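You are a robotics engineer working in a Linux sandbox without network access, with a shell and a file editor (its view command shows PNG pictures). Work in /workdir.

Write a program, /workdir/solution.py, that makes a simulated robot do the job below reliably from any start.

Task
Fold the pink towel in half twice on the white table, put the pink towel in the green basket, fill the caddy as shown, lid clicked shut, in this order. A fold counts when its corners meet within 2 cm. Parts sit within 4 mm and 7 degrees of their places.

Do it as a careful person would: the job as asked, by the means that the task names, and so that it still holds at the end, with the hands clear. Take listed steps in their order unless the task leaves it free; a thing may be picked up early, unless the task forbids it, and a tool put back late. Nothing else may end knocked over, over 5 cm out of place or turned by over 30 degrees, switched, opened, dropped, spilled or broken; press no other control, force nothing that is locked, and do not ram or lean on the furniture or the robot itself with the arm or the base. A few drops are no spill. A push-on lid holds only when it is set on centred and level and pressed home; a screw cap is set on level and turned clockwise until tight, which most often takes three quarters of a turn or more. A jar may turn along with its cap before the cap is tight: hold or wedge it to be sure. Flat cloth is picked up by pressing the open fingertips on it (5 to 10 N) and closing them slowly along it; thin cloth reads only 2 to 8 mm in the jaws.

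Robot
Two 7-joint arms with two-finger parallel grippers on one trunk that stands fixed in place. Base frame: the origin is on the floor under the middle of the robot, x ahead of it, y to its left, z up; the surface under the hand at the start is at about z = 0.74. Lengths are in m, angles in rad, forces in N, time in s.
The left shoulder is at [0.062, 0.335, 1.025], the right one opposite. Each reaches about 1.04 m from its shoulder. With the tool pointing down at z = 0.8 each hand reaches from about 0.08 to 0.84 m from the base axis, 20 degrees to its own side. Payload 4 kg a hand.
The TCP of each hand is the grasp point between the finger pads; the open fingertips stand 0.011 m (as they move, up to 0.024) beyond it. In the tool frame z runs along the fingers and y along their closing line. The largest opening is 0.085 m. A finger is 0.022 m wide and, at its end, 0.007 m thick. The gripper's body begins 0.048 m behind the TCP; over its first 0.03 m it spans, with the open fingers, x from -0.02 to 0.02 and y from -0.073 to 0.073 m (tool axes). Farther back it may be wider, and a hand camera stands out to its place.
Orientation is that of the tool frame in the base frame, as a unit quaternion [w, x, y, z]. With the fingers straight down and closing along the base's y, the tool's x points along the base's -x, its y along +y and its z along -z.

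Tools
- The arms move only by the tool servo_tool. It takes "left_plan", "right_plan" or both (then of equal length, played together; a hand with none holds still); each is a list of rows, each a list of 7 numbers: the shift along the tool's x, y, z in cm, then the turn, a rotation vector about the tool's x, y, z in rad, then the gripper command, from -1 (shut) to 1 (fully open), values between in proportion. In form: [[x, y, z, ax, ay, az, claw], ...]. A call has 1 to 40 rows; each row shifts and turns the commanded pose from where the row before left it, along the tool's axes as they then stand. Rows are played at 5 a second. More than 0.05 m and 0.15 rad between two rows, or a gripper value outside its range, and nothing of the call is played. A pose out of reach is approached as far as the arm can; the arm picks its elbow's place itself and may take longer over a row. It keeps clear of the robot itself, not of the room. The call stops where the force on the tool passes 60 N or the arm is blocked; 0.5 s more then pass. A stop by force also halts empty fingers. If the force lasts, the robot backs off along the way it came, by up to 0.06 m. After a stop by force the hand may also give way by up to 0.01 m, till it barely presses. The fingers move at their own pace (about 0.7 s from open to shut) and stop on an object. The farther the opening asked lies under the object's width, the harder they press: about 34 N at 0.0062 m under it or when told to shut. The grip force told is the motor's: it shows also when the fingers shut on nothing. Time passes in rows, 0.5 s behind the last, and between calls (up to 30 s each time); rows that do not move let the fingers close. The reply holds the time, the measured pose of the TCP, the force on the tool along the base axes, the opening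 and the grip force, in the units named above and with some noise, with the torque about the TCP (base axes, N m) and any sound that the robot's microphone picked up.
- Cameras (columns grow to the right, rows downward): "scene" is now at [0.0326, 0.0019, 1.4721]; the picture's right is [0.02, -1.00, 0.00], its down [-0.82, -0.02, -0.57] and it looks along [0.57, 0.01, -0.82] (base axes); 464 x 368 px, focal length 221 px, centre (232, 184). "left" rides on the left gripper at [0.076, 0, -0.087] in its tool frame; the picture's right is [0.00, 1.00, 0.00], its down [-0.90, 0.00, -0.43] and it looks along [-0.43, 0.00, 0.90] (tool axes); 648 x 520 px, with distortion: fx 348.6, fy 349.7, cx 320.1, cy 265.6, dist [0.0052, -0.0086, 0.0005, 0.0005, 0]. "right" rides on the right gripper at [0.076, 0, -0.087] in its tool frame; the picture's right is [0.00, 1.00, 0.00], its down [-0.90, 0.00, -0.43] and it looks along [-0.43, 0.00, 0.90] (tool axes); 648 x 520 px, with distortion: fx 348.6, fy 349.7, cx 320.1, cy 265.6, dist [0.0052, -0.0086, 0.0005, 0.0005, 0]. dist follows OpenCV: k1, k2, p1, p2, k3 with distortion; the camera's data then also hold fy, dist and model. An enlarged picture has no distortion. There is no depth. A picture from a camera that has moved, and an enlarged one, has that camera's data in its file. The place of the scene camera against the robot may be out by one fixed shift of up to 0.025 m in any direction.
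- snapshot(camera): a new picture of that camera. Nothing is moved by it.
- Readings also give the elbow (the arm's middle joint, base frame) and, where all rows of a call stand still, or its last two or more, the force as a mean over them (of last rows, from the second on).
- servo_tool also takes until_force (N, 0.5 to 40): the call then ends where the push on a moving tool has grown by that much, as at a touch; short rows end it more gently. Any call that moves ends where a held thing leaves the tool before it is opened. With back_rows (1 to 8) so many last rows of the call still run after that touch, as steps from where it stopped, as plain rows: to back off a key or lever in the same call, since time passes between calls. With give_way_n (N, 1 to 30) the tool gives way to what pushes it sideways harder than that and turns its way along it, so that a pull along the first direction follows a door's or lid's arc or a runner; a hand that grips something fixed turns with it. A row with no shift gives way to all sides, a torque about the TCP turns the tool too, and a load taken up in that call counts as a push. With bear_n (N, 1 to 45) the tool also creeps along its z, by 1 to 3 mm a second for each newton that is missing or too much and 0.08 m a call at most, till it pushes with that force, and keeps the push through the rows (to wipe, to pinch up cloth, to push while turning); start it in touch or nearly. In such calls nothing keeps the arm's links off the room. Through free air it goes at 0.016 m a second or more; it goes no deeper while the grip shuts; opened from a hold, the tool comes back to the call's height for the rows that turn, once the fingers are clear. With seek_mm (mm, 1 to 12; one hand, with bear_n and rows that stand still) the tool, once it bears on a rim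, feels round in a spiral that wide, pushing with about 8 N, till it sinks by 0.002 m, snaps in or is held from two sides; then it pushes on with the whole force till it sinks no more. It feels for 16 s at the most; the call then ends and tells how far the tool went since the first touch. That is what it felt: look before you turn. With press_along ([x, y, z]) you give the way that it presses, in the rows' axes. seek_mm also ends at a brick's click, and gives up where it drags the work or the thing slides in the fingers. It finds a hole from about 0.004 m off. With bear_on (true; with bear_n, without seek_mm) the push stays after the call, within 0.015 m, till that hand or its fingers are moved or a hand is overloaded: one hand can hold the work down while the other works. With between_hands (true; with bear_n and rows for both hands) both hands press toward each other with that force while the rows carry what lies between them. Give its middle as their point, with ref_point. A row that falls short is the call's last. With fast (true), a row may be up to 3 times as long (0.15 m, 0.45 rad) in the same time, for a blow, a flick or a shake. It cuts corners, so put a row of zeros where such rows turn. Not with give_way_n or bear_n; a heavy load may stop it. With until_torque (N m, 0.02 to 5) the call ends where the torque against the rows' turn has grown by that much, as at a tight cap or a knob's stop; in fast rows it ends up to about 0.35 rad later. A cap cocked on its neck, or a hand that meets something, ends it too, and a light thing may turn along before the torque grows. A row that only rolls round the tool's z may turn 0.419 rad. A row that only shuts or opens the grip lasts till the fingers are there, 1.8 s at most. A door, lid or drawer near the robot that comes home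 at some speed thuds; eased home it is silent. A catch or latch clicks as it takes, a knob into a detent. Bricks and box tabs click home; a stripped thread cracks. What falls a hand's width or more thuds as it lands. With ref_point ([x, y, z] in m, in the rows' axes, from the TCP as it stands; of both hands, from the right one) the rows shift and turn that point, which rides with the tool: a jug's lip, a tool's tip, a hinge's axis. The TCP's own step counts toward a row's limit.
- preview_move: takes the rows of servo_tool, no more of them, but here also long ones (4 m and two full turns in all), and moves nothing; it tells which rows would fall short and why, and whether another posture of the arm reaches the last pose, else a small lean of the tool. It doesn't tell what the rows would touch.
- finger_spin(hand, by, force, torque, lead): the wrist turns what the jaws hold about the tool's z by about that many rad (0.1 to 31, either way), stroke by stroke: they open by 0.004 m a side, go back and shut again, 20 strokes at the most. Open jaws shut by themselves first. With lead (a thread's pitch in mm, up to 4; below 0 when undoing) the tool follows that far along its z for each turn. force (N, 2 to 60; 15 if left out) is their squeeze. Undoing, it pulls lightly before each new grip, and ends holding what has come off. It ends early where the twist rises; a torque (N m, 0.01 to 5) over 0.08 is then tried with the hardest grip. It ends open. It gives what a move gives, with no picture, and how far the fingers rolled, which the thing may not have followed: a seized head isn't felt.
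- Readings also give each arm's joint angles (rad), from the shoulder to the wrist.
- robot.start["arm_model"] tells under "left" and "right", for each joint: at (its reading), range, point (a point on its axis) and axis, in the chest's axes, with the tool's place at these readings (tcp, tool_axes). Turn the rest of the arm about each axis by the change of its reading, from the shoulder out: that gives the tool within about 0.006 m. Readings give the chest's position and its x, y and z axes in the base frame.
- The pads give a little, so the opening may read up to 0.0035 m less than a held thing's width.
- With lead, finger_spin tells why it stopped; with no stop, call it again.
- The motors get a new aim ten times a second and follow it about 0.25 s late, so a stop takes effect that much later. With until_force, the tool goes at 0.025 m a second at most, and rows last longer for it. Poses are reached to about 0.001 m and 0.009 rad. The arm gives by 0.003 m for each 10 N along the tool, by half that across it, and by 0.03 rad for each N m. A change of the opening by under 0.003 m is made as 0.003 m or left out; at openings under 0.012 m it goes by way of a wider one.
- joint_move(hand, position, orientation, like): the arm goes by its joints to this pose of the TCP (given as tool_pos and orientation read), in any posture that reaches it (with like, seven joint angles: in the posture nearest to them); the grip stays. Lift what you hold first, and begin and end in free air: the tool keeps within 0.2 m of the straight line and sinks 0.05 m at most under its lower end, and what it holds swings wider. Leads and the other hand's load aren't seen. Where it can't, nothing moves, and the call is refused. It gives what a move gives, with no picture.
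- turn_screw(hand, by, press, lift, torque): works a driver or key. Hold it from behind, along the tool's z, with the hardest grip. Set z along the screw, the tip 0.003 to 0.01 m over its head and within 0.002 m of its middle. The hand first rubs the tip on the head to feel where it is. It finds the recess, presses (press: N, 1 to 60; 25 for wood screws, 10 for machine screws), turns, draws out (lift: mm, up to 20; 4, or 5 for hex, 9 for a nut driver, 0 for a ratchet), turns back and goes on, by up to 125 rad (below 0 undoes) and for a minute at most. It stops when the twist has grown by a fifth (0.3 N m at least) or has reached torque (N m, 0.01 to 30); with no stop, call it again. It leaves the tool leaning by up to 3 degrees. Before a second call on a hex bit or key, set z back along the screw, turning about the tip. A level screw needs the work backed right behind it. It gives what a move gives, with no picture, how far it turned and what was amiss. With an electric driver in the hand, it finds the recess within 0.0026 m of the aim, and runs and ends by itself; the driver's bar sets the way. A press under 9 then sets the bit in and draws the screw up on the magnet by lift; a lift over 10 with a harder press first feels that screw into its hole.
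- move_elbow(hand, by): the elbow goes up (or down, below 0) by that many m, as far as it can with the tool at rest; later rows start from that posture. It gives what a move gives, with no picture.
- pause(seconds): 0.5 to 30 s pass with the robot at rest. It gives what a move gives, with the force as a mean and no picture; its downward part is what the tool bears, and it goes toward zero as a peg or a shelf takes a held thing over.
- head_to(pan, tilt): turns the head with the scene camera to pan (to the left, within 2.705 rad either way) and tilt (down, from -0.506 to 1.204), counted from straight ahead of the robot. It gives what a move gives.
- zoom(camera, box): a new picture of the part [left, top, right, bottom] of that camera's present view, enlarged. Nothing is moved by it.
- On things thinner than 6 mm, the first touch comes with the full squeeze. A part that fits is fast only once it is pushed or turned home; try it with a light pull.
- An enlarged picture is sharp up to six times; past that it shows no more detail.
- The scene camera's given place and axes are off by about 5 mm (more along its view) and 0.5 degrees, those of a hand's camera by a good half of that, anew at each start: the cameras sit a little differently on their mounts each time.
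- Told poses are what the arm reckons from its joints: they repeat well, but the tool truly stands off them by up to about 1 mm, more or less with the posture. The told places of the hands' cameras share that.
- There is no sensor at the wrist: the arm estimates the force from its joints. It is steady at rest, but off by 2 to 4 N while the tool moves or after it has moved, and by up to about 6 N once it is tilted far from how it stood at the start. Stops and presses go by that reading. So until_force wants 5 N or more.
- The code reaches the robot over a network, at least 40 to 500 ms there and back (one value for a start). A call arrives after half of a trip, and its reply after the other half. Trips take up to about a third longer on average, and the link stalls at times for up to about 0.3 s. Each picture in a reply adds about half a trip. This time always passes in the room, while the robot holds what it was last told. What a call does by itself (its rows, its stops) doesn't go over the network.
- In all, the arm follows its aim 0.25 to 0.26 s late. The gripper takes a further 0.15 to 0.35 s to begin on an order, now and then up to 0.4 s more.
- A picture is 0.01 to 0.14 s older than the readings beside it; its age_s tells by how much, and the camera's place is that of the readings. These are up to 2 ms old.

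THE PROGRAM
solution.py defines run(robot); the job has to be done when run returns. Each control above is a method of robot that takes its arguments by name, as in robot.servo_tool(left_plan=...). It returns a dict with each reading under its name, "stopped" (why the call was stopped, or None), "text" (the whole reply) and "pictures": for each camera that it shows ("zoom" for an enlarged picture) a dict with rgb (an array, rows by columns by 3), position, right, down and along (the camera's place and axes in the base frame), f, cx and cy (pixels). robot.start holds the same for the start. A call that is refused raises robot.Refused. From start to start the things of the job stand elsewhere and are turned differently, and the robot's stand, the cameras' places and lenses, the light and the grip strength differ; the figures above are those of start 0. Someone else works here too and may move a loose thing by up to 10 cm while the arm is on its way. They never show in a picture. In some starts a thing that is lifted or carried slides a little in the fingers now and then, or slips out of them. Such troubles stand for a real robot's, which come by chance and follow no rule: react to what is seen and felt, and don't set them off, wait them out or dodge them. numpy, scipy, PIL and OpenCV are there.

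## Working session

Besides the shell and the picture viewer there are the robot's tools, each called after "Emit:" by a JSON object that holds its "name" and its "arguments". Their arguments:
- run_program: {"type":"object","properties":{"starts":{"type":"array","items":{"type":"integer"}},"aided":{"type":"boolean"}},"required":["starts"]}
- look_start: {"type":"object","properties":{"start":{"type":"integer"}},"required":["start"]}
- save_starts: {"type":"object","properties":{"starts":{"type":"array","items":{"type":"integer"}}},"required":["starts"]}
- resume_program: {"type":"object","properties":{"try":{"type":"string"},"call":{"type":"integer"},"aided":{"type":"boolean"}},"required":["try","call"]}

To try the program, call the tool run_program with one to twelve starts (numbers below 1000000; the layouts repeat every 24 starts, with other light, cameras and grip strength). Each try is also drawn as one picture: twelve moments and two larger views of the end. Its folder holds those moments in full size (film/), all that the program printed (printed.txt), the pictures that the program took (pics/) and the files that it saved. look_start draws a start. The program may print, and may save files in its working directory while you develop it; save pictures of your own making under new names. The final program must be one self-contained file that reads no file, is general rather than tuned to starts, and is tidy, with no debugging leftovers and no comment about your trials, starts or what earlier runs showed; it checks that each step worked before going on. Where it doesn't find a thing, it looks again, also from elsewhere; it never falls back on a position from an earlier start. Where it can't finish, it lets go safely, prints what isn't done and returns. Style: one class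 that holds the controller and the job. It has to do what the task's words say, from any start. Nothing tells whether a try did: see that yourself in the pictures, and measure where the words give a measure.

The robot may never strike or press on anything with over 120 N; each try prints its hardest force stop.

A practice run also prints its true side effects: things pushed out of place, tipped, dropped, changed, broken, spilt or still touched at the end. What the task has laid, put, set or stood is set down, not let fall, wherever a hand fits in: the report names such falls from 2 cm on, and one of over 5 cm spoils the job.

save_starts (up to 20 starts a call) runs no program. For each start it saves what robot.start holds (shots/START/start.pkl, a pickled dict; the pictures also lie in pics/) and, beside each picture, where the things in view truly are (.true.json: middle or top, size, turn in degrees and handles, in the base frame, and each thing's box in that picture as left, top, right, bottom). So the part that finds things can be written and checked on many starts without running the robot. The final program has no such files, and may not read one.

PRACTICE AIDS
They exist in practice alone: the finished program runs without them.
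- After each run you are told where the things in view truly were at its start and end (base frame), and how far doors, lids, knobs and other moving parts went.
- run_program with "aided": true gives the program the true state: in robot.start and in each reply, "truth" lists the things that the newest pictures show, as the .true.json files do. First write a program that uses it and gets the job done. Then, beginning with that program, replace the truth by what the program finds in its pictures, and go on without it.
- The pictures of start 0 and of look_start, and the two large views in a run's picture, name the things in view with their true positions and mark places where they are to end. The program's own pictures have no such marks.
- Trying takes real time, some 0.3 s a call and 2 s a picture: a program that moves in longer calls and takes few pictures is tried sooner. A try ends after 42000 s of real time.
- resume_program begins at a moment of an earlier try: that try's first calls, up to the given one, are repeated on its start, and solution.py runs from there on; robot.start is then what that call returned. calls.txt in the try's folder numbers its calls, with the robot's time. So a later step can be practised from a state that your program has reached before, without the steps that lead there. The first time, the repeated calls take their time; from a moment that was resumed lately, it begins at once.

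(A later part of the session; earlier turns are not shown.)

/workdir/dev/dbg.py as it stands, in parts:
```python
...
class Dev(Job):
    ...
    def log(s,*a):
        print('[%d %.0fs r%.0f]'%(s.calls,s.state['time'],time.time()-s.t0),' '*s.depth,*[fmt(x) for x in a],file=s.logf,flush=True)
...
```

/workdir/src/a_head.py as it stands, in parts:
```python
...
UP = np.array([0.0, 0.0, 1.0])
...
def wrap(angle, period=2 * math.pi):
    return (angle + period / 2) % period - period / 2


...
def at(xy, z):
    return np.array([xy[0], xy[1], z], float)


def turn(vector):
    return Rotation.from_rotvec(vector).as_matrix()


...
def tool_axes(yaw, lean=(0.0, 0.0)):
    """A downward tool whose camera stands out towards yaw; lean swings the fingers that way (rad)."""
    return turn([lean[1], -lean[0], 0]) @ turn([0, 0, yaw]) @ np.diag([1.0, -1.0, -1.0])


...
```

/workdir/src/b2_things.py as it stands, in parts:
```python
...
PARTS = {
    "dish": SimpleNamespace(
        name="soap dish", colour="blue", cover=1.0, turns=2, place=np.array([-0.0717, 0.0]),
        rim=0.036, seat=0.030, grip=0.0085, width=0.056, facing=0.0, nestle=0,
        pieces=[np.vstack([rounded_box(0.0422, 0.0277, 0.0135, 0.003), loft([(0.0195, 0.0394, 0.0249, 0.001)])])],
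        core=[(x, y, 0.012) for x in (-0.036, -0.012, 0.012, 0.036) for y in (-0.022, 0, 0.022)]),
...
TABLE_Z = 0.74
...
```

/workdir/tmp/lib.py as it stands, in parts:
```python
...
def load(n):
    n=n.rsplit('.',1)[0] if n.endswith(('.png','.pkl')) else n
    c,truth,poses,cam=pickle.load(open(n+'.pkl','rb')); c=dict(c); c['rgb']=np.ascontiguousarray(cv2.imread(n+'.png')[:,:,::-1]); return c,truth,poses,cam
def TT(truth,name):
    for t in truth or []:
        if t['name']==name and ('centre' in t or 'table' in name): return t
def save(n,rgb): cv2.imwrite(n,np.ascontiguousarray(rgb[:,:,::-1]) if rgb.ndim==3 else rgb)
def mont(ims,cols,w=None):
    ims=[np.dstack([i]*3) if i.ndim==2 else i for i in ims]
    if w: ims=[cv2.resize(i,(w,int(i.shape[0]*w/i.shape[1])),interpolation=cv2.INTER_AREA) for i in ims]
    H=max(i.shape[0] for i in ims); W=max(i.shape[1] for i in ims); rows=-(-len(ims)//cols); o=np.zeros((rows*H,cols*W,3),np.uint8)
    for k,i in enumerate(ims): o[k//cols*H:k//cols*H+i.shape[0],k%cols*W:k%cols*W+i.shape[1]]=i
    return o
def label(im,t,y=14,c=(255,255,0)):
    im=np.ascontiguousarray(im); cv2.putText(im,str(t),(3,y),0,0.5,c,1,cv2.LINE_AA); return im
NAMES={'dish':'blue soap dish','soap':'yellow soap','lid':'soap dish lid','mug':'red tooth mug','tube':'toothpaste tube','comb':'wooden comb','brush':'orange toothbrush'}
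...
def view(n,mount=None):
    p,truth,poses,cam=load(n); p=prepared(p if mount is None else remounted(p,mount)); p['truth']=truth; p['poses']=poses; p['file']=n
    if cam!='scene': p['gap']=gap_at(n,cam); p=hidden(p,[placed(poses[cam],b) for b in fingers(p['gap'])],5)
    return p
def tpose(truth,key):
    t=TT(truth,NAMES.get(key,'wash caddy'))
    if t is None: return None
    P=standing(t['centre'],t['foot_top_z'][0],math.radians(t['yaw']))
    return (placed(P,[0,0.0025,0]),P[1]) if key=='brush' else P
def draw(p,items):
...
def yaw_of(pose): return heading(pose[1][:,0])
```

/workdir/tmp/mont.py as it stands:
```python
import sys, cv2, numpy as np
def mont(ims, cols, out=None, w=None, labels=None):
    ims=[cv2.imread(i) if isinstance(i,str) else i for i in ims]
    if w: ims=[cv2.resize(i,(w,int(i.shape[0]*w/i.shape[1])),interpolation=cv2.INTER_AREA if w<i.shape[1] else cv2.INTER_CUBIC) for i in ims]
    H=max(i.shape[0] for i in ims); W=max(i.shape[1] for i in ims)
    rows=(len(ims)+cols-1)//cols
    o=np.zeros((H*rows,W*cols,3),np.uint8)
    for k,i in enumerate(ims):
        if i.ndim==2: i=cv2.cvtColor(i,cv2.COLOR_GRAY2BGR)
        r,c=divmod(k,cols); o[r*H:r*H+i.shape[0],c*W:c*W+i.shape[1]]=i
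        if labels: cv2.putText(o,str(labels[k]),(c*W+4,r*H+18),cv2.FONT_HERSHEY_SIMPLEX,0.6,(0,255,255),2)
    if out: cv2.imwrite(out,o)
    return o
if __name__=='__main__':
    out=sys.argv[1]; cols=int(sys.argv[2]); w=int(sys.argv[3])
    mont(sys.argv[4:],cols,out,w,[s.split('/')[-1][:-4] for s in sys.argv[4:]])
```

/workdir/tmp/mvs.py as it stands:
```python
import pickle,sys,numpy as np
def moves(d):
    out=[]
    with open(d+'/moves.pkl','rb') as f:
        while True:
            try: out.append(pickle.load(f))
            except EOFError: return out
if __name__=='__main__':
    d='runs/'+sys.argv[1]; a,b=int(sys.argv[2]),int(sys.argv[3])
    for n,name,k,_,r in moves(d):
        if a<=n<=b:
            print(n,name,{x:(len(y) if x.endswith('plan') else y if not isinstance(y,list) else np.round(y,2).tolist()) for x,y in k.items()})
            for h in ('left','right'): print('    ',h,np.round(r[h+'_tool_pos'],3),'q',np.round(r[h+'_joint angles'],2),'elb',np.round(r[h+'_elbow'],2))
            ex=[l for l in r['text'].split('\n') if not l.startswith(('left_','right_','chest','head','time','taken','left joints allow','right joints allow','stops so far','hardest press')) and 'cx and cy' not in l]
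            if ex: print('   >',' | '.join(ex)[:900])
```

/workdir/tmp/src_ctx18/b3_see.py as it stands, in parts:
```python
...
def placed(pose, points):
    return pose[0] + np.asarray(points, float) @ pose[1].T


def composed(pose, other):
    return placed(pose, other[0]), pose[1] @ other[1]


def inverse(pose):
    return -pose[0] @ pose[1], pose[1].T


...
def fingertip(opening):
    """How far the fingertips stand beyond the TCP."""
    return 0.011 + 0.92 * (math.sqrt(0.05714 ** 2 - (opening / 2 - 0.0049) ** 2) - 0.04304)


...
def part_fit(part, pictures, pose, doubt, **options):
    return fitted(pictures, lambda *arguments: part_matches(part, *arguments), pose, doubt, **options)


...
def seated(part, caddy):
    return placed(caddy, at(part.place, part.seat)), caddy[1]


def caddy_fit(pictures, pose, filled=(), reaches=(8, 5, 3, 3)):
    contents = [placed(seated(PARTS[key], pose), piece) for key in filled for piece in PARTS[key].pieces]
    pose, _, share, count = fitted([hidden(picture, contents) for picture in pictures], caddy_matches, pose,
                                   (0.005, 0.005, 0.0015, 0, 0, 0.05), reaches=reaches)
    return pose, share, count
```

```bash
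cd /workdir; awk -F'[][ ]' '$2>=60 && $2<=95' runs/073_start13/log.txt | cut -c1-200; python3 tmp/mvs.py 073_start13 79 92 2>&1 | cut -c1-200; ls runs/073_start13/my | grep png | sed -n 14,26p; python3 tmp/mont.py tmp/m.png 3 500 runs/073_start13/my/0{7,8,9}*.png
```

```text
[62 144s r460]      TOWEL [0.563 0.118 0.743] [0.461 0.211 0.747] [0.444 -0.026 0.743] [0.638 0.015 0.744] open 0.43 top 0.796 SPREAD 0.2641
[62 144s r460]     seen_anew left [0.4607 -0.0328] -> <tip=[0.4424 -0.022] inward=[0.2411 0.9705] angle=1.51 flaw=0.0001928>
[66 154s r549]     gather (0.0048) ([0.4478 -0.0032 0.7425])
[66 154s r549]    take_corners gaps (0.0048) bite (0.02) shift [-0.0182 0.0108]
[68 163s r653]     > move_elbow left hand out of reach, approached as far as the arm can: row 1
[68 163s r653]    carry (0.0043) ([0.487 0.3136 1.187])
[68 163s r653]  move_caddy
[68 163s r653]   pick caddy
[68 163s r654]     best_grip caddy <angle=0 space=0.01 neighbour=>
[72 170s r748]     TOWEL [0.481 0.242 0.811] [0.464 0.346 0.907] [0.488 0.333 1.2] [0.523 0.276 0.983] open 0.13 top 1.201 SPREAD 0.1054
[72 170s r749]     seen caddy err[2 0.8 -0.1] yaw-0 tilt0.0/0
[72 170s r749]     best_grip caddy <angle=0 space=0.01 neighbour=>
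[76 177s r827]     TOWEL [0.48 0.242 0.811] [0.463 0.346 0.907] [0.488 0.333 1.2] [0.522 0.276 0.983] open 0.13 top 1.201 SPREAD 0.1054
[76 177s r828]     seen caddy err[2.3 1 -0] yaw-0 tilt0.0/0
[76 177s r828]     best_grip caddy <angle=0 space=0.01 neighbour=>
[79 182s r898]      TOWEL [0.481 0.242 0.811] [0.463 0.346 0.907] [0.488 0.333 1.2] [0.522 0.277 0.983] open 0.13 top 1.201 SPREAD 0.1055
[79 182s r898]     still_there caddy True err[2.3 1 -0] yaw-0 tilt0.0/0
[79 182s r898]    close_in caddy 0 -> 0 [0.7051 0.0889 0.7546]
[85 200s r1085]   > servo_tool stopped in row 14 (right hand): the force on the tool changed by as much as was asked; the commanded pose now 
[89 209s r1170]  opposite_corner
[91 216s r1237]     > move_elbow left hand out of reach, approached as far as the arm can: row 1
[91 216s r1237]    carry (0.0043) ([0.5267 0.3435 0.9302])
[92 216s r1241]    TOWEL [0.514 0.048 0.748] [0.501 0.213 0.744] [0.528 0.363 0.943] [0.553 0.289 0.743] open 0.43 top 0.944 SPREAD 0.3153
[92 216s r1241]   trail 0.405 true [0.023 0.197 0.229 0.347]
[92 216s r1241]  spread_out <tip=[0.5152 0.0513] inward=[0.242 0.9703] angle=1.634 flaw=0.0003239>
80 servo_tool {'right_plan': 2}
     left [0.487 0.314 1.21 ] q [-0.25  0.35 -0.51  0.94  0.18  1.89  1.4 ] elb [0.2  0.37 1.42]
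     right [0.706 0.084 0.765] q [ 0.31  1.36 -0.3   0.51 -0.23  1.16  1.4 ] elb [ 0.45 -0.21  1.12]
81 servo_tool {'right_plan': 4}
     left [0.487 0.314 1.21 ] q [-0.25  0.35 -0.51  0.94  0.18  1.89  1.4 ] elb [0.2  0.37 1.42]
     right [0.704 0.083 0.824] q [ 0.31  1.28 -0.3   0.49 -0.22  1.24  1.35] elb [ 0.45 -0.21  1.15]
82 servo_tool {'right_plan': 6}
     left [0.487 0.314 1.21 ] q [-0.25  0.35 -0.51  0.94  0.18  1.89  1.4 ] elb [0.2  0.37 1.42]
     right [0.625 0.083 0.971] q [ 0.31  0.91 -0.3   0.84 -0.27  1.23  1.26] elb [ 0.38 -0.23  1.28]
83 servo_tool {'right_plan': 25}
     left [0.487 0.314 1.21 ] q [-0.25  0.35 -0.51  0.94  0.18  1.89  1.4 ] elb [0.2  0.37 1.42]
     right [ 0.475 -0.58   0.972] q [ 0.41  0.52  0.95  1.78  0.08  0.82 -1.21] elb [ 0.26 -0.25  1.39]
84 servo_tool {'right_plan': 4}
     left [0.487 0.314 1.21 ] q [-0.25  0.35 -0.51  0.94  0.18  1.89  1.4 ] elb [0.2  0.37 1.42]
     right [ 0.478 -0.58   0.814] q [ 0.28  0.8   0.78  1.94 -0.07  0.41 -1.24] elb [ 0.36 -0.25  1.31]
85 servo_tool {'right_plan': 14, 'until_force': 10}
     left [0.487 0.314 1.21 ] q [-0.25  0.35 -0.51  0.94  0.18  1.89  1.4 ] elb [0.2  0.37 1.42]
     right [ 0.477 -0.581  0.765] q [ 0.24  0.9   0.72  1.95 -0.11  0.3  -1.25] elb [ 0.38 -0.26  1.28]
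   > stopped in row 14 (right hand): the force on the tool changed by as much as was asked; the commanded pose now lies on the row's line, as far along as the tool got
86 servo_tool {'right_plan': 2}
     left [0.487 0.314 1.21 ] q [-0.25  0.35 -0.51  0.94  0.18  1.89  1.4 ] elb [0.2  0.37 1.42]
     right [ 0.477 -0.581  0.765] q [ 0.24  0.9   0.72  1.95 -0.11  0.3  -1.25] elb [ 0.38 -0.26  1.28]
87 servo_tool {'right_plan': 4}
     left [0.487 0.314 1.21 ] q [-0.25  0.35 -0.51  0.94  0.18  1.89  1.4 ] elb [0.2  0.37 1.42]
     right [ 0.477 -0.58   0.835] q [ 0.3   0.76  0.81  1.92 -0.06  0.47 -1.22] elb [ 0.34 -0.25  1.32]
88 servo_tool {'right_plan': 4}
     left [0.487 0.314 1.21 ] q [-0.25  0.35 -0.51  0.94  0.18  1.89  1.4 ] elb [0.2  0.37 1.42]
     right [ 0.476 -0.581  0.999] q [ 0.43  0.49  0.98  1.72  0.09  0.9  -1.18] elb [ 0.25 -0.25  1.39]
89 joint_move {'hand': 'right', 'position': [0.38, -0.33, 1.08], 'orientation': [0.0, 1.0, 0.0, 0.0], 'like': [0.0, 0.03, 0.0, 1.72, 0.0, 1.39, 0.0]}
     left [0.487 0.314 1.21 ] q [-0.25  0.35 -0.51  0.94  0.18  1.89  1.4 ] elb [0.2  0.37 1.42]
     right [ 0.38 -0.33  1.08] q [ 0.09  0.02  0.1   1.73 -0.    1.39  0.01] elb [ 0.07 -0.34  1.45]
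90 servo_tool {'left_plan': 21}
     left [0.527 0.344 0.954] q [-0.35  0.51 -0.49  1.56  0.25  1.14  1.39] elb [0.25 0.41 1.39]
     right [ 0.38 -0.33  1.08] q [ 0.09  0.02  0.1   1.73 -0.    1.39  0.01] elb [ 0.07 -0.34  1.45]
91 move_elbow {'hand': 'left', 'by': 0.05}
     left [0.527 0.344 0.954] q [-0.23  0.48 -0.3   1.57  0.15  1.12  1.47] elb [0.25 0.38 1.4 ]
     right [ 0.38 -0.33  1.08] q [ 0.09  0.02  0.1   1.73 -0.    1.39  0.01] elb [ 0.07 -0.34  1.45]
   > left hand out of reach, approached as far as the arm can: row 1
047_still_there.png
059_lift_towel.png
062_seen_anew.png
072_locate.png
076_close_in.png
079_still_there.png
092_trail.png
096_seen_anew.png
103_upper_corner.png
110_seen_anew.png
116_near_corners.png
128_rectangle.png
130_rectangle.png[ WARN:0@0.031] global loadsave.cpp:275 findDecoder imread_('runs/073_start13/my/08*.png'): can't open/read file: check file path/integrity
Traceback (most recent call last):
  File "/workdir/tmp/mont.py", line 16, in <module>
    mont(sys.argv[4:],cols,out,w,[s.split('/')[-1][:-4] for s in sys.argv[4:]])
    ~~~~^^^^^^^^^^^^^^^^^^^^^^^^^^^^^^^^^^^^^^^^^^^^^^^^^^^^^^^^^^^^^^^^^^^^^^^
  File "/workdir/tmp/mont.py", line 4, in mont
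    if w: ims=[cv2.resize(i,(w,int(i.shape[0]*w/i.shape[1])),interpolation=cv2.INTER_AREA if w<i.shape[1] else cv2.INTER_CUBIC) for i in ims]
                                   ^^^^^^^
AttributeError: 'NoneType' object has no attribute 'shape'
```

View /workdir/tmp/m.png

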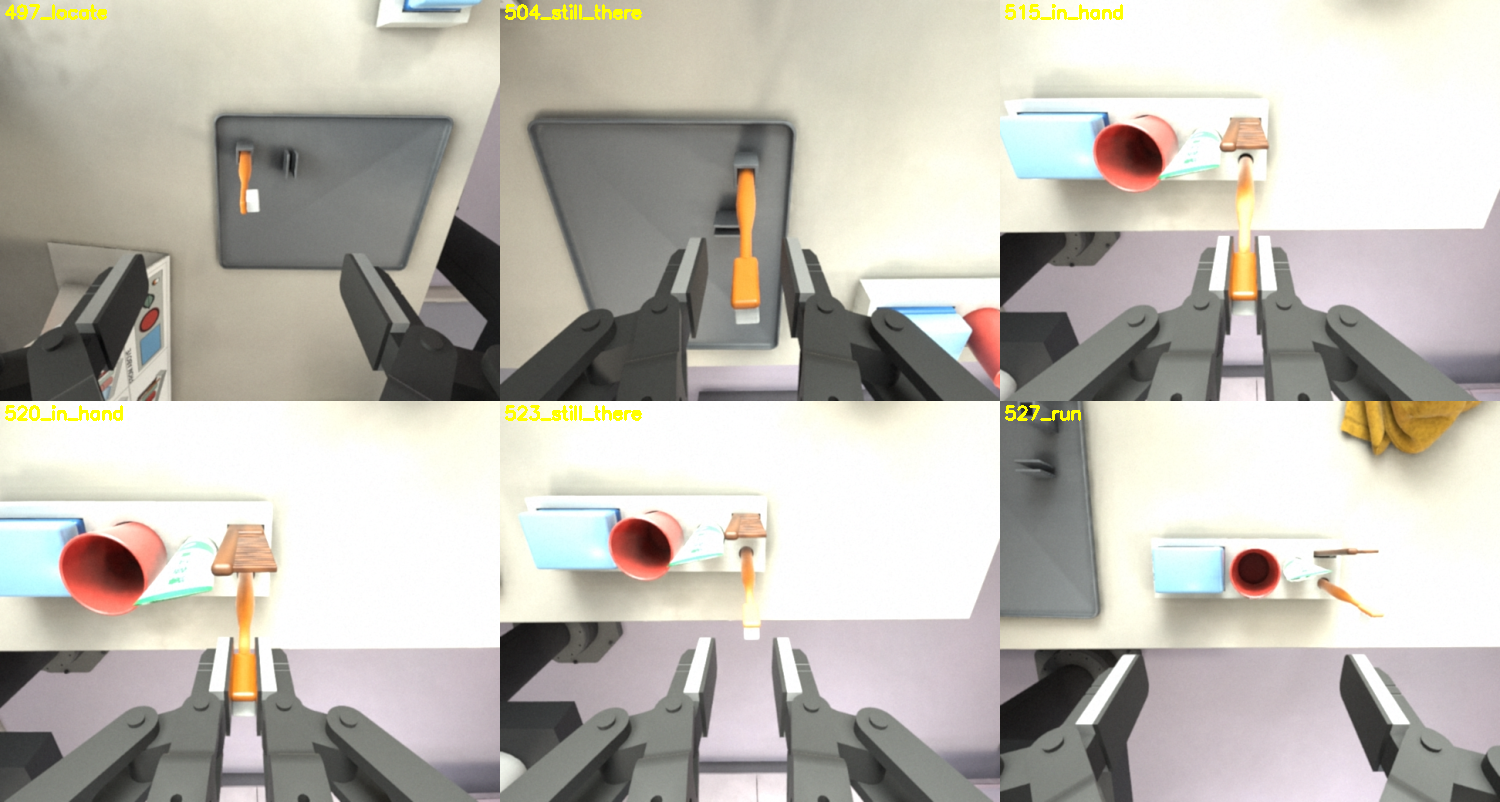

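```bash
cd /workdir; python3 - <<'E'
exec(open('tmp/lib.py').read())
for r in ('13','22','18','0'):
    L=[]; f=open('runs/073_start%s/moves.pkl'%r,'rb')
    while True:
        try: L.append(pickle.load(f))
        except EOFError: break
    k=[i for i,m in enumerate(L) if 0.074<m[4]['right_opening']<0.081 and m[4]['right_gripper_force']>5]
    print('==',r)
    for i in k[:7]:
        m=L[i]; s=m[4]; w,x,y,z=s['right_orientation']; ax=Rotation.from_quat([x,y,z,w]).as_matrix()
        print(m[0],np.array(s['right_tool_pos']),'z',ax[:,2].round(2),'x',ax[:,0].round(2),np.array(s['right_force']),np.array(s['right_wrist_torque']),s['right_opening'],s.get('heard'))
c,t,poses,cam=pickle.load(open('runs/073_start13/my/079_still_there.pkl','rb'))
for n in ('wash caddy','wooden comb','orange toothbrush','toothpaste tube'): print(TT(t,n))
c,t,poses,cam=pickle.load(open('runs/073_start13/my/092_trail.pkl','rb'))
for n in ('wash caddy','wooden comb','orange toothbrush','toothpaste tube'): print(TT(t,n))
E
grep -m2 find_parts runs/073_start13/log.txt | cut -c1-400; python3 tmp/mont.py tmp/m.png 3 500 runs/073_start13/my/079*.png runs/073_start13/my/534*.png runs/073_start5/my/457*.png
```

```text
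== 13
80 [0.7058 0.0837 0.7648] z [-0.05  0.5  -0.87] x [-0.09  0.86  0.5 ] [-2.4 -1.4  2.3] [0.01 0.29 0.38] 0.078 None
81 [0.7045 0.0834 0.8241] z [-0.05  0.5  -0.87] x [-0.09  0.86  0.5 ] [-0.1 -2.2 -3. ] [0.38 0.17 0.21] 0.078 None
82 [0.625  0.0827 0.9706] z [-0.05  0.5  -0.87] x [-0.09  0.86  0.5 ] [ 0.   0.8 -2. ] [-0.14  0.11  0.15] 0.078 None
83 [ 0.4753 -0.5799  0.9716] z [ 0.   -0.5  -0.87] x [-0.   -0.87  0.5 ] [ 2.   0.9 -2.8] [-0.12  0.41 -0.12] 0.078 None
84 [ 0.4775 -0.5803  0.8145] z [ 0.   -0.5  -0.87] x [-0.   -0.87  0.5 ] [ 2.4  1.2 -2.9] [-0.08  0.42  0.05] 0.078 None
85 [ 0.4768 -0.5806  0.765 ] z [ 0.   -0.5  -0.87] x [-0.   -0.87  0.5 ] [-0.1  0.8 -0.7] [0.13 0.1  0.23] 0.078 None
== 22
38 [ 0.6594 -0.0071  0.7649] z [-0.    0.01 -1.  ] x [-0.29  0.96  0.01] [ 1.6 -0.6  1.9] [0.08 0.44 0.17] 0.078 None
39 [ 0.6596 -0.0067  0.8242] z [-0.    0.01 -1.  ] x [-0.29  0.96  0.01] [ 0.6  0.3 -2. ] [ 0.05 -0.02  0.01] 0.078 None
40 [ 0.5796 -0.0062  0.9692] z [-0.    0.01 -1.  ] x [-0.29  0.96  0.01] [ 1.4 -0.8  0. ] [ 0.22  0.27 -0.05] 0.078 None
41 [ 0.4928 -0.6976  0.9706] z [ 0.   -0.01 -1.  ] x [ 0.   -1.    0.01] [ 2.7 -0.6 -1. ] [ 0.1   0.29 -0.07] 0.078 None
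42 [ 0.4931 -0.6975  0.812 ] z [-0.   -0.01 -1.  ] x [ 0.   -1.    0.01] [ 1.6  0.8 -1. ] [-0.08  0.2   0.04] 0.078 None
43 [ 0.4942 -0.6976  0.7686] z [ 0.  0. -1.] x [-0.01 -1.   -0.  ] [2.8 0.5 0.9] [0.01 0.54 0.08] 0.078 None
== 18
89 [0.6206 0.2603 0.766 ] z [ 0.26  0.23 -0.94] x [0.7  0.62 0.34] [-4.3 -1.7  3.7] [ 0.16 -0.82 -0.11] 0.078 None
90 [0.6196 0.2601 0.8252] z [ 0.25  0.22 -0.94] x [0.7  0.63 0.34] [-1.7  0.3 -4.1] [-0.08 -0.31 -0.06] 0.078 None
91 [0.5401 0.2599 0.9701] z [ 0.25  0.22 -0.94] x [0.7  0.63 0.34] [-0.8 -1.8 -3.2] [ 0.29 -0.07  0.11] 0.078 None
92 [ 0.4814 -0.3262  0.97  ] z [ 0.    0.35 -0.94] x [0.01 0.94 0.35] [-3.7 -1.4 -2.8] [ 0.04 -0.52 -0.17] 0.078 None
93 [ 0.4847 -0.3277  0.8134] z [ 0.    0.34 -0.94] x [-0.    0.94  0.34] [-3.1 -1.8 -2.3] [ 0.11 -0.45 -0.23] 0.078 None
94 [ 0.4839 -0.3269  0.7664] z [ 0.    0.34 -0.94] x [0.   0.94 0.34] [-4.6 -1.2 -1.9] [ 0.1  -0.72 -0.14] 0.078 None
== 0
68 [ 0.6588 -0.0085  0.762 ] z [ 0.  0. -1.] x [-0.12  0.99  0.  ] [ 1.8 -0.8  2.2] [ 0.21 -0.33 -0.09] 0.078 None
69 [ 0.6578 -0.0082  0.8201] z [-0.  0. -1.] x [-0.12  0.99  0.  ] [ 1.6 -0.5 -3.8] [ 0.08  0.26 -0.05] 0.078 None
70 [ 0.5777 -0.0077  0.969 ] z [-0.  0. -1.] x [-0.12  0.99  0.  ] [ 0.9 -1.2 -4.4] [ 0.24  0.08 -0.03] 0.078 None
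71 [ 0.4352 -0.6562  0.9724] z [-0. -0. -1.] x [ 0.  1. -0.] [ 1.3 -1.4 -3.2] [ 0.23  0.17 -0.03] 0.078 None
72 [ 0.4339 -0.6582  0.8129] z [ 0.  0. -1.] x [0. 1. 0.] [ 0.7 -1.7 -3.3] [0.25 0.07 0.02] 0.078 None
73 [ 0.4344 -0.6569  0.762 ] z [ 0.  0. -1.] x [0. 1. 0.] [ 1.9 -0.9  2.4] [0.54 0.28 0.13] 0.078 None
{'name': 'wash caddy', 'centre': [0.703, 0.089, 0.758], 'size': [0.248, 0.078, 0.036], 'yaw': 96.0, 'tilt': 0, 'foot_top_z': [0.74, 0.776]}
{'name': 'wooden comb', 'centre': [0.643, -0.301, 0.819], 'size': [0.028, 0.006, 0.15], 'yaw': -87.0, 'tilt': 2, 'foot_top_z': [0.744, 0.894]}
{'name': 'orange toothbrush', 'centre': [0.697, -0.314, 0.833], 'size': [0.013, 0.018, 0.178], 'yaw': -87.0, 'tilt': 0, 'foot_top_z': [0.744, 0.922]}
{'name': 'toothpaste tube', 'centre': [0.627, -0.608, 0.802], 'size': [0.045, 0.03, 0.124], 'yaw': -91.0, 'tilt': 0, 'foot_top_z': [0.74, 0.864]}
{'name': 'wash caddy', 'centre': [0.477, -0.587, 0.758], 'size': [0.248, 0.078, 0.036], 'yaw': -90.0, 'tilt': 0, 'foot_top_z': [0.74, 0.776]}
{'name': 'wooden comb', 'centre': [0.638, -0.392, 0.763], 'size': [0.028, 0.006, 0.15], 'yaw': 92.0, 'tilt': 97, 'foot_top_z': [0.74, 0.785]}
{'name': 'orange toothbrush', 'centre': [0.697, -0.314, 0.833], 'size': [0.013, 0.018, 0.178], 'yaw': -87.0, 'tilt': 0, 'foot_top_z': [0.744, 0.922]}
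{'name': 'toothpaste tube', 'centre': [0.627, -0.608, 0.802], 'size': [0.045, 0.03, 0.124], 'yaw': -91.0, 'tilt': 0, 'foot_top_z': [0.74, 0.864]}
[14 34s r92]   find_parts missing () dish err[0.8 -2.1 -1.1] yaw-1 tilt0.0/0; soap err[1.4 -3.2 0.4] yaw-0 tilt0.0/0; lid err[1.7 -1.7 0.1] yaw-1 tilt0.0/0; mug err[0.4 -2 -1] yaw19 tilt0.0/0; tube err[0.2 -4.6 3.4] yaw4 tilt0.0/0; comb err[0 1.4 0] yaw1 tilt0.7/2; brush err[-0.7 1.7 -0] yaw87 tilt0.8/0
[372 1089s r6610]  find_parts missing (tube) dish err[-1.1 0 -1.5] yaw-0 tilt0.0/0; soap err[-0.1 -1 -0.6] yaw0 tilt0.0/0; lid err[-0.7 -0.1 -0.1] yaw0 tilt0.0/0; mug err[-1 -0.2 -0.3] yaw87 tilt0.0/0; tube err[-0.1 1.2 0] yaw1 tilt0.0/0; comb err[58.6 78.4 56.5] yaw-0 tilt0.0/97; brush err[-3 3.4 -0] yaw-1 tilt0.0/0; caddy err[-0.7 0 0] yaw-0 tilt0.0/0
```

View /workdir/tmp/m.png

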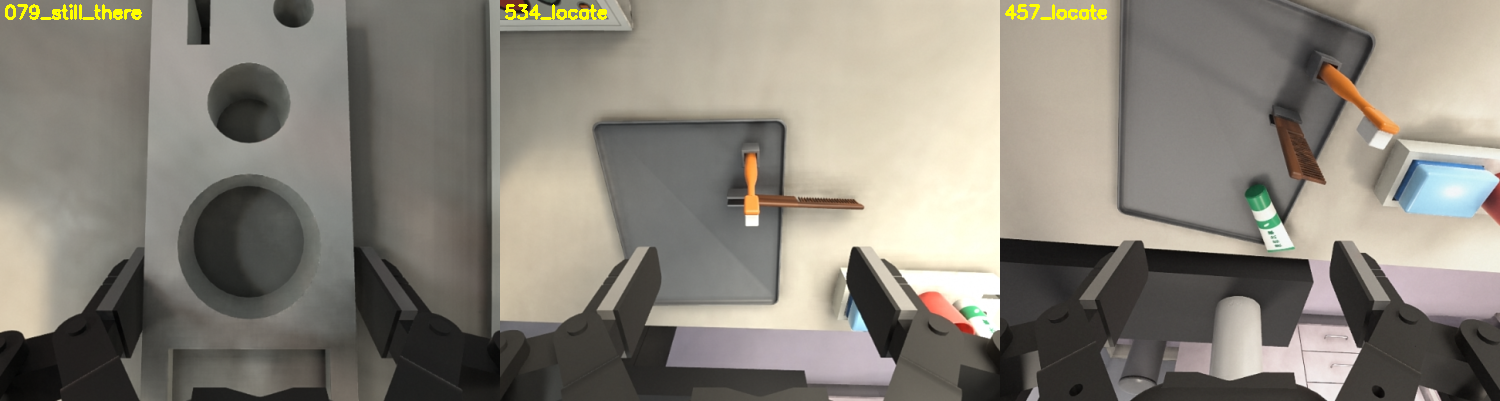

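```bash
cd /workdir; python3 - <<'E'
import glob,re,os
for f in sorted(glob.glob('runs/*/log.txt')):
    cur=None; n=0; ev=[]
    for l in open(f):
        m=re.search(r'\]\s+(pick) (\w+)',l)
        if m: cur=m[2]; n+=1
        if re.search(r'\]\s+(lift_by|spread_out|fold|put_in_basket|hang_and_lay) ',l+' ') : cur='towel'
        if 'left the tool' in l and cur!='towel': ev.append((cur,re.search(r'row \d+',l)[0],l.split(']')[0].split()[1]))
    if n>=4 or ev: print(f.split('/')[1],n,ev,end=' | ')
E
echo; grep -l "left the tool" runs/01[5-7]*/*.txt | head; grep -h -B3 -A1 "left the tool" runs/016_start*/log.txt | cut -c1-160 | head -40
```

```text
007_start19 0 [(None, 'row 4', '68s')] | 007_start43 0 [(None, 'row 8', '30s')] | 008_start1 0 [(None, 'row 3', '34s'), (None, 'row 4', '97s')] | 008_start11 0 [(None, 'row 11', '97s')] | 008_start16 0 [(None, 'row 4', '54s')] | 008_start20 0 [(None, 'row 3', '49s')] | 008_start5 0 [(None, 'row 10', '102s')] | 009_start1 0 [(None, 'row 3', '94s')] | 009_start139 0 [(None, 'row 12', '75s')] | 009_start211 0 [(None, 'row 3', '71s')] | 015_start19 0 [(None, 'row 5', '32s')] | 015_start5 0 [(None, 'row 6', '34s')] | 016_start43 0 [(None, 'row 2', '100s')] | 016_start45 0 [(None, 'row 2', '223s')] | 016_start5 0 [(None, 'row 4', '140s'), (None, 'row 2', '235s')] | 024_start19 4 [] | 024_start5 5 [] | 026_start1 8 [('lid', 'row 4', '284s')] | 026_start18 2 [('caddy', 'row 20', '242s')] | 026_start20 10 [] | 026_start5 8 [] | 029_start9 0 [(None, 'row 3', '280s')] | 033_start20 8 [('lid', 'row 4', '596s')] | 033_start4 13 [] | 033_start9 1 [('caddy', 'row 4', '92s')] | 036_start22 2 [('caddy', 'row 4', '115s')] | 040_start9 0 [(None, 'row 8', '255s')] | 046_start6 2 [('caddy', 'row 7', '96s')] | 066_start3 2 [('caddy', 'row 5', '138s')]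 | 066_start8 3 [('caddy', 'row 6', '197s')] | 073_start0 9 [('lid', 'row 4', '995s')] | 073_start13 9 [] | 073_start17 9 [] | 073_start18 9 [] | 073_start19 8 [('caddy', 'row 5', '87s'), ('lid', 'row 3', '1013s')] | 073_start2 9 [('lid', 'row 4', '971s')] | 073_start22 9 [('lid', 'row 4', '761s')] | 073_start5 7 [('tube', 'row 4', '1157s')] | 
runs/015_start19/log.txt
runs/015_start5/log.txt
runs/016_start43/log.txt
runs/016_start45/log.txt
runs/016_start5/log.txt
[40 94s r228] up r [0.4363, -0.2326, 0.9627] F [-0.4, 0.9, -0.9] gap 0.0561 23.4 elb [ 0.18 -0.33  1.43] q7 1.014
[41 94s r230] REL  dish up [-0.0003 -0.0002  0.0197] tilt 0 gap 0.0561
[44 98s r246] REL  dish over [-0.0004  0.0003  0.0193] tilt 0 gap 0.0561
[45 100s r252]   > servo_tool ['stopped in row 2 (right hand): the held thing left the tool; the commanded pose is now the measured one']
[48 102s r261] REL  dish hover [0.0005 0.0005 0.0274] tilt 3 gap 0.0491
--
[118 213s r695] {'name': 'soap dish lid', 'centre': [0.45, -0.619, 0.796], 'size': [0.085, 0.056, 0.023], 'yaw': 90.0, 'tilt': 0, 'foot_top_z': [0.784, 0.807]} 
[121 222s r728]   > servo_tool ['heard: snap']
[121 222s r728] press r [0.4507, -0.6191, 0.8294] F [-8.3, 5.5, 37.5] gap 0.0184 5.9 elb [ 0.24 -0.52  1.35] q7 2.007
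[122 223s r731]   > servo_tool ['stopped in row 2 (right hand): the held thing left the tool; the commanded pose is now the measured one']
[123 223s r733] {'name': 'soap dish lid', 'centre': [0.45, -0.62, 0.795], 'size': [0.085, 0.056, 0.023], 'yaw': 90.0, 'tilt': 0, 'foot_top_z': [0.783, 0.806]}
--
[61 133s r371] at r [0.3224, -0.3211, 0.7833] F [0.1, 1.2, 0.2] gap 0.0612 0.1 elb [ 0.25 -0.33  1.4 ] q7 1.415
[62 136s r383] shut r [0.3226, -0.3211, 0.7836] F [0.1, 1.0, 0.7] gap 0.0401 31.6 elb [ 0.25 -0.33  1.4 ] q7 1.415
[63 136s r386] REL  soap shut [0.0001 0.0005 0.0266] tilt 0 gap 0.0401
[65 140s r401]   > servo_tool ['stopped in row 4 (right hand): the held thing left the tool; the commanded pose is now the measured one']
[65 140s r401] up r [0.3212, -0.3213, 0.948] F [1.1, 0.9, -1.7] gap 0.0293 0.1 elb [ 0.07 -0.33  1.44] q7 1.365
--
[117 224s r716] {'name': 'soap dish lid', 'centre': [0.451, -0.551, 0.796], 'size': [0.085, 0.056, 0.023], 'yaw': -90.0, 'tilt': 0, 'foot_top_z': [0.784, 0.807]
[120 234s r747]   > servo_tool ['heard: snap']
[120 234s r747] press r [0.4521, -0.5513, 0.8296] F [-6.8, 5.0, 38.2] gap 0.0192 6.1 elb [ 0.26 -0.46  1.37] q7 2.037
[121 235s r752]   > servo_tool ['stopped in row 2 (right hand): the held thing left the tool; the commanded pose is now the measured one']
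[122 235s r754] {'name': 'soap dish lid', 'centre': [0.451, -0.551, 0.795], 'size': [0.085, 0.056, 0.023], 'yaw': -90.0, 'tilt': 0, 'foot_top_z': [0.783, 0.806]
```

```bash
cd /workdir; cp -r src tmp/src_ctx19; cat > tmp/ih.py <<'E'
exec(open('tmp/lib.py').read())
import re
HT={'dish':.0195,'soap':.027,'lid':.023,'mug':.088,'tube':.124,'comb':.15,'brush':.178}
for r in sorted(glob.glob('runs/073_start*')):
    log=open(r+'/log.txt').read()
    m=re.search(r'measure_caddy.*?tilt\S+ \[(.*?)\]',log); mount=np.array([float(x) for x in m[1].split()])/1000
    out={}
    for n,key in re.findall(r'\[(\d+) \S+ \S+\]\s+in_hand (\w+)',log):
        if key not in('tube','comb','brush','mug'): continue
        p=view('%s/my/%03d_in_hand'%(r,int(n)),mount); t=TT(p['truth'],NAMES[key]); tool=p['poses']['right']; part=PARTS[key]
        if t is None: continue
        if key not in out:
            sq=tool_axes(0)@turn([0,0,-part.facing])
            c=placed(inverse(tool),t['centre'])-sq@[0,-0.0025*(key=='brush'),0]
            z=part.grip+fingertip(min(part.width+.024,.085))
            held=(np.array([c[0],0,z]),sq); out[key]=[]
        pose,_,share,cnt=part_fit(part,[p],composed(tool,held),(0,0.0005,0.004,0.003,0.006,0.01),pivot=tool,reaches=(14,8,5,3,3))
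        if share>0.3: held=composed(inverse(tool),pose)
        e=placed(inverse(tool),placed(composed(tool,held),[0,-0.0025*(key=='brush'),HT[key]/2]))-placed(inverse(tool),t['centre'])
        out[key].append('%.0f,%.0f/%.1f'%(e[0]*1000,e[2]*1000,share))
    print(r[9:],*['%s: %s'%(k,' '.join(v[:6])) for k,v in out.items()],sep='\n   ')
E
python3 tmp/ih.py
```

```text
start0
   mug: -0,-0/0.5 0,-1/0.6 0,-1/0.6 -1,-1/0.4
   tube: 0,-2/0.3 -0,-2/0.3 -0,-2/0.3 -0,-2/0.1
   comb: -0,-0/1.0 0,0/0.6 0,1/0.8 0,1/0.7
   brush: 0,0/0.8 -2,1/0.5 -2,0/0.5 -0,1/0.5
start13
   mug: 0,-0/0.7 -0,1/0.7 -1,-0/0.7 -1,0/0.5
   tube: -0,-1/0.3 -0,0/0.3 -1,0/0.3 -0,-1/0.1
start17
   mug: 0,0/0.7 0,0/0.6 -0,1/0.5 -0,0/0.4
   tube: -0,-2/0.3 -0,-1/0.3 0,-1/0.3 0,-1/0.1
   comb: -0,-3/1.0 0,-4/0.8 0,-3/0.6 0,-4/0.6
   brush: -0,1/0.7 -0,1/0.6 -1,1/0.5 -0,1/0.6
start18
   mug: -0,-6/0.2 -0,-7/0.1 -1,-6/0.1 0,-7/0.1
   tube: 0,-2/0.3 -0,-1/0.2 -0,-1/0.1 -0,-1/0.0
   comb: -0,-0/1.0 0,1/0.9 1,1/0.7 0,1/0.9
   brush: -0,2/0.8 -0,2/0.4 -1,2/0.4 -0,2/0.6
start19
   mug: -0,-1/0.7 -1,-0/0.7 -1,-1/0.6 -1,-0/0.3
   tube: -0,-0/0.3 -1,2/0.3 -0,2/0.3 -2,1/0.1
   comb: -0,2/1.0 -1,2/0.8 -0,2/0.7 -1,2/0.6
   brush: 0,-0/0.8 -1,1/0.6 -1,1/0.6 -2,1/0.6 -1,2/0.6 -2,1/0.6
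start2
   mug: 0,1/0.5 -0,0/0.6 -0,1/0.6 -0,1/0.5
   tube: 0,-2/0.3 -0,3/0.3 0,4/0.3 -0,4/0.1
   comb: -0,-3/0.9 -0,1/1.0 -1,1/1.0 -1,0/0.8
   brush: -0,-2/0.3 -1,2/0.5 -1,2/0.5 -1,2/0.7
start22
   mug: 0,-10/0.2 0,-2/0.5 0,-2/0.5 -0,-2/0.5
   tube: 0,-1/0.1 0,-6/0.2 0,-6/0.2 1,-6/0.3 1,-6/0.2 1,-6/0.2
   comb: -0,1/0.4 -0,0/0.5 -1,2/0.2 -1,1/0.3 -1,1/0.3 -1,1/0.3
   brush: 0,-4/0.1 0,-5/0.2 -1,-4/0.3 0,-0/0.5
start5
   mug: 0,-7/0.1 -0,-6/0.2 0,0/0.5 -0,-0/0.4
```

```bash
cd /workdir; cat > tmp/insp.py <<'E'
exec(open('tmp/lib.py').read())
import re
HT={'dish':.0195,'soap':.027,'lid':.023,'mug':.088,'tube':.124,'comb':.15,'brush':.178}
ims=[]
for f in sorted(glob.glob('runs/073_start*/my/*_run.png')):
    r=f.split('/my/')[0]; log=open(r+'/log.txt').read()
    m=re.search(r'measure_caddy.*?tilt\S+ \[(.*?)\]',log); mount=np.array([float(x) for x in m[1].split()])/1000
    p=view(f,mount); cad=tpose(p['truth'],'caddy')
    if cad[1][1,0]>0: cad=(cad[0],cad[1]@turn([0,0,math.pi]))
    keys=re.findall(r'FINAL (\w+)',log)
    pose,share,count=caddy_fit([p],(cad[0]+[0.002,0.001,0],cad[1]),keys); est=(at(pose[0],TABLE_Z),pose[1])
    s='%s caddy %s %.2f %d'%(r[9:],((pose[0]-cad[0])*1000).round(1),share,count); items=[]
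    for key in keys[4:]:
        part=PARTS[key]; goal=seated(part,est); t=TT(p['truth'],NAMES[key]); sway=0.06*abs(part.nestle)
        best=None
        for a in ((0,-0.07,0.07) if part.nestle else (0,)):
            start=composed(goal,(np.array([0,0.03*a,0]),turn([a,0,0])))
            q,_,sh,cnt=part_fit(part,[p],start,(0.001,0.001,0,sway,sway,0.2*(key=='tube')),pivot=(goal[0]+0.03*UP,goal[1]),reaches=(12,8,5,3))
            if best is None or cnt>best[2]: best=(q,sh,cnt)
        q,sh,cnt=best
        off=placed(inverse(goal),placed(q,[0,0,HT[key]/2]))[:2]*1000
        tr=(placed(inverse(seated(part,cad)),t['centre'])[:2]+[0,0.0025*(key=='brush')])*1000
        s+=' | %s %s vs %s t%.1f/%d yaw %.0f/%.0f sh%.2f'%(key,off.round(1),tr.round(1),math.degrees(math.acos(min(q[1][2,2],1))),t['tilt'],math.degrees(wrap(yaw_of(q)-yaw_of(est),math.pi)),math.degrees(wrap(math.radians(t['yaw'])-yaw_of(cad),math.pi)),sh)
        items.append((key,q))
    print(s); ims.append(label(draw(p,items)[100:330,150:560].copy(),r[9:]))
save('tmp/m.png',mont(ims,4))
E
python3 tmp/insp.py
```

```text
start0 caddy [-1.   0.6 -0.1] 0.95 78 | tube [-0.   0.6] vs [0.8 0. ] t0.0/0 yaw 5/-0 sh0.16 | comb [-1.  -5.3] vs [-1. -7.] t5.9/6 yaw -0/-0 sh0.52 | brush [-1.8 -3.9] vs [-1.3 -4.5] t3.4/3 yaw -0/-0 sh0.73
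start13 caddy [-0.5 -0.1  0.1] 0.99 123 | tube [-0.  0.] vs [0.8 1. ] t0.0/0 yaw 7/-0 sh0.10
start17 caddy [-0.7 -0.5 -0.8] 0.95 78 | tube [-0.1  0.4] vs [-1.2  0. ] t0.0/0 yaw 9/0 sh0.08 | comb [0.2 1.5] vs [1. 1.] t0.5/1 yaw -0/-0 sh0.59 | brush [ 1.2 -7.8] vs [  3.7 -10.5] t7.4/8 yaw 0/-1 sh0.62
start18 caddy [-0.4  1.9  0.3] 0.96 79 | tube [-0.1  0.4] vs [-1.2  1. ] t0.0/0 yaw 8/-0 sh0.13 | comb [-0.2  1. ] vs [-1.  1.] t0.6/0 yaw 0/-0 sh0.57 | brush [-2.2 -6.2] vs [-2.3 -6.5] t5.2/5 yaw -0/-0 sh0.65
start19 caddy [0.3 0.6 0.2] 1.00 82 | tube [-0.1  0.3] vs [-0.2  0. ] t0.0/0 yaw 6/1 sh0.21 | comb [-3.   1.4] vs [-1.  3.] t4.0/1 yaw -0/-0 sh0.30 | brush [ 0.2 -3.6] vs [ 0.7 -3.5] t3.0/2 yaw 0/2 sh0.81
start2 caddy [-0.6 -0.6  0.3] 1.01 82 | tube [-0.2  0.2] vs [-0.2  0. ] t0.0/0 yaw 3/-0 sh0.05 | comb [-0.5  0.5] vs [-1.  0.] t0.5/1 yaw -0/1 sh0.65 | brush [-0.1 -0.7] vs [-0.3 -0.5] t0.2/0 yaw -0/1 sh0.58
start22 caddy [1.3 6.2 1. ] 0.89 73 | tube [ 0.2 -0. ] vs [-1.2  0.1] t0.0/0 yaw 8/12 sh0.24 | comb [2.  0.9] vs [-1.4  2.8] t2.6/1 yaw -0/1 sh0.38 | brush [ 3.8 -3.8] vs [ 1.1 -3.7] t4.9/3 yaw 0/1 sh0.59
start5 caddy [ 0.8 -1.2  0.5] 0.99 153
```

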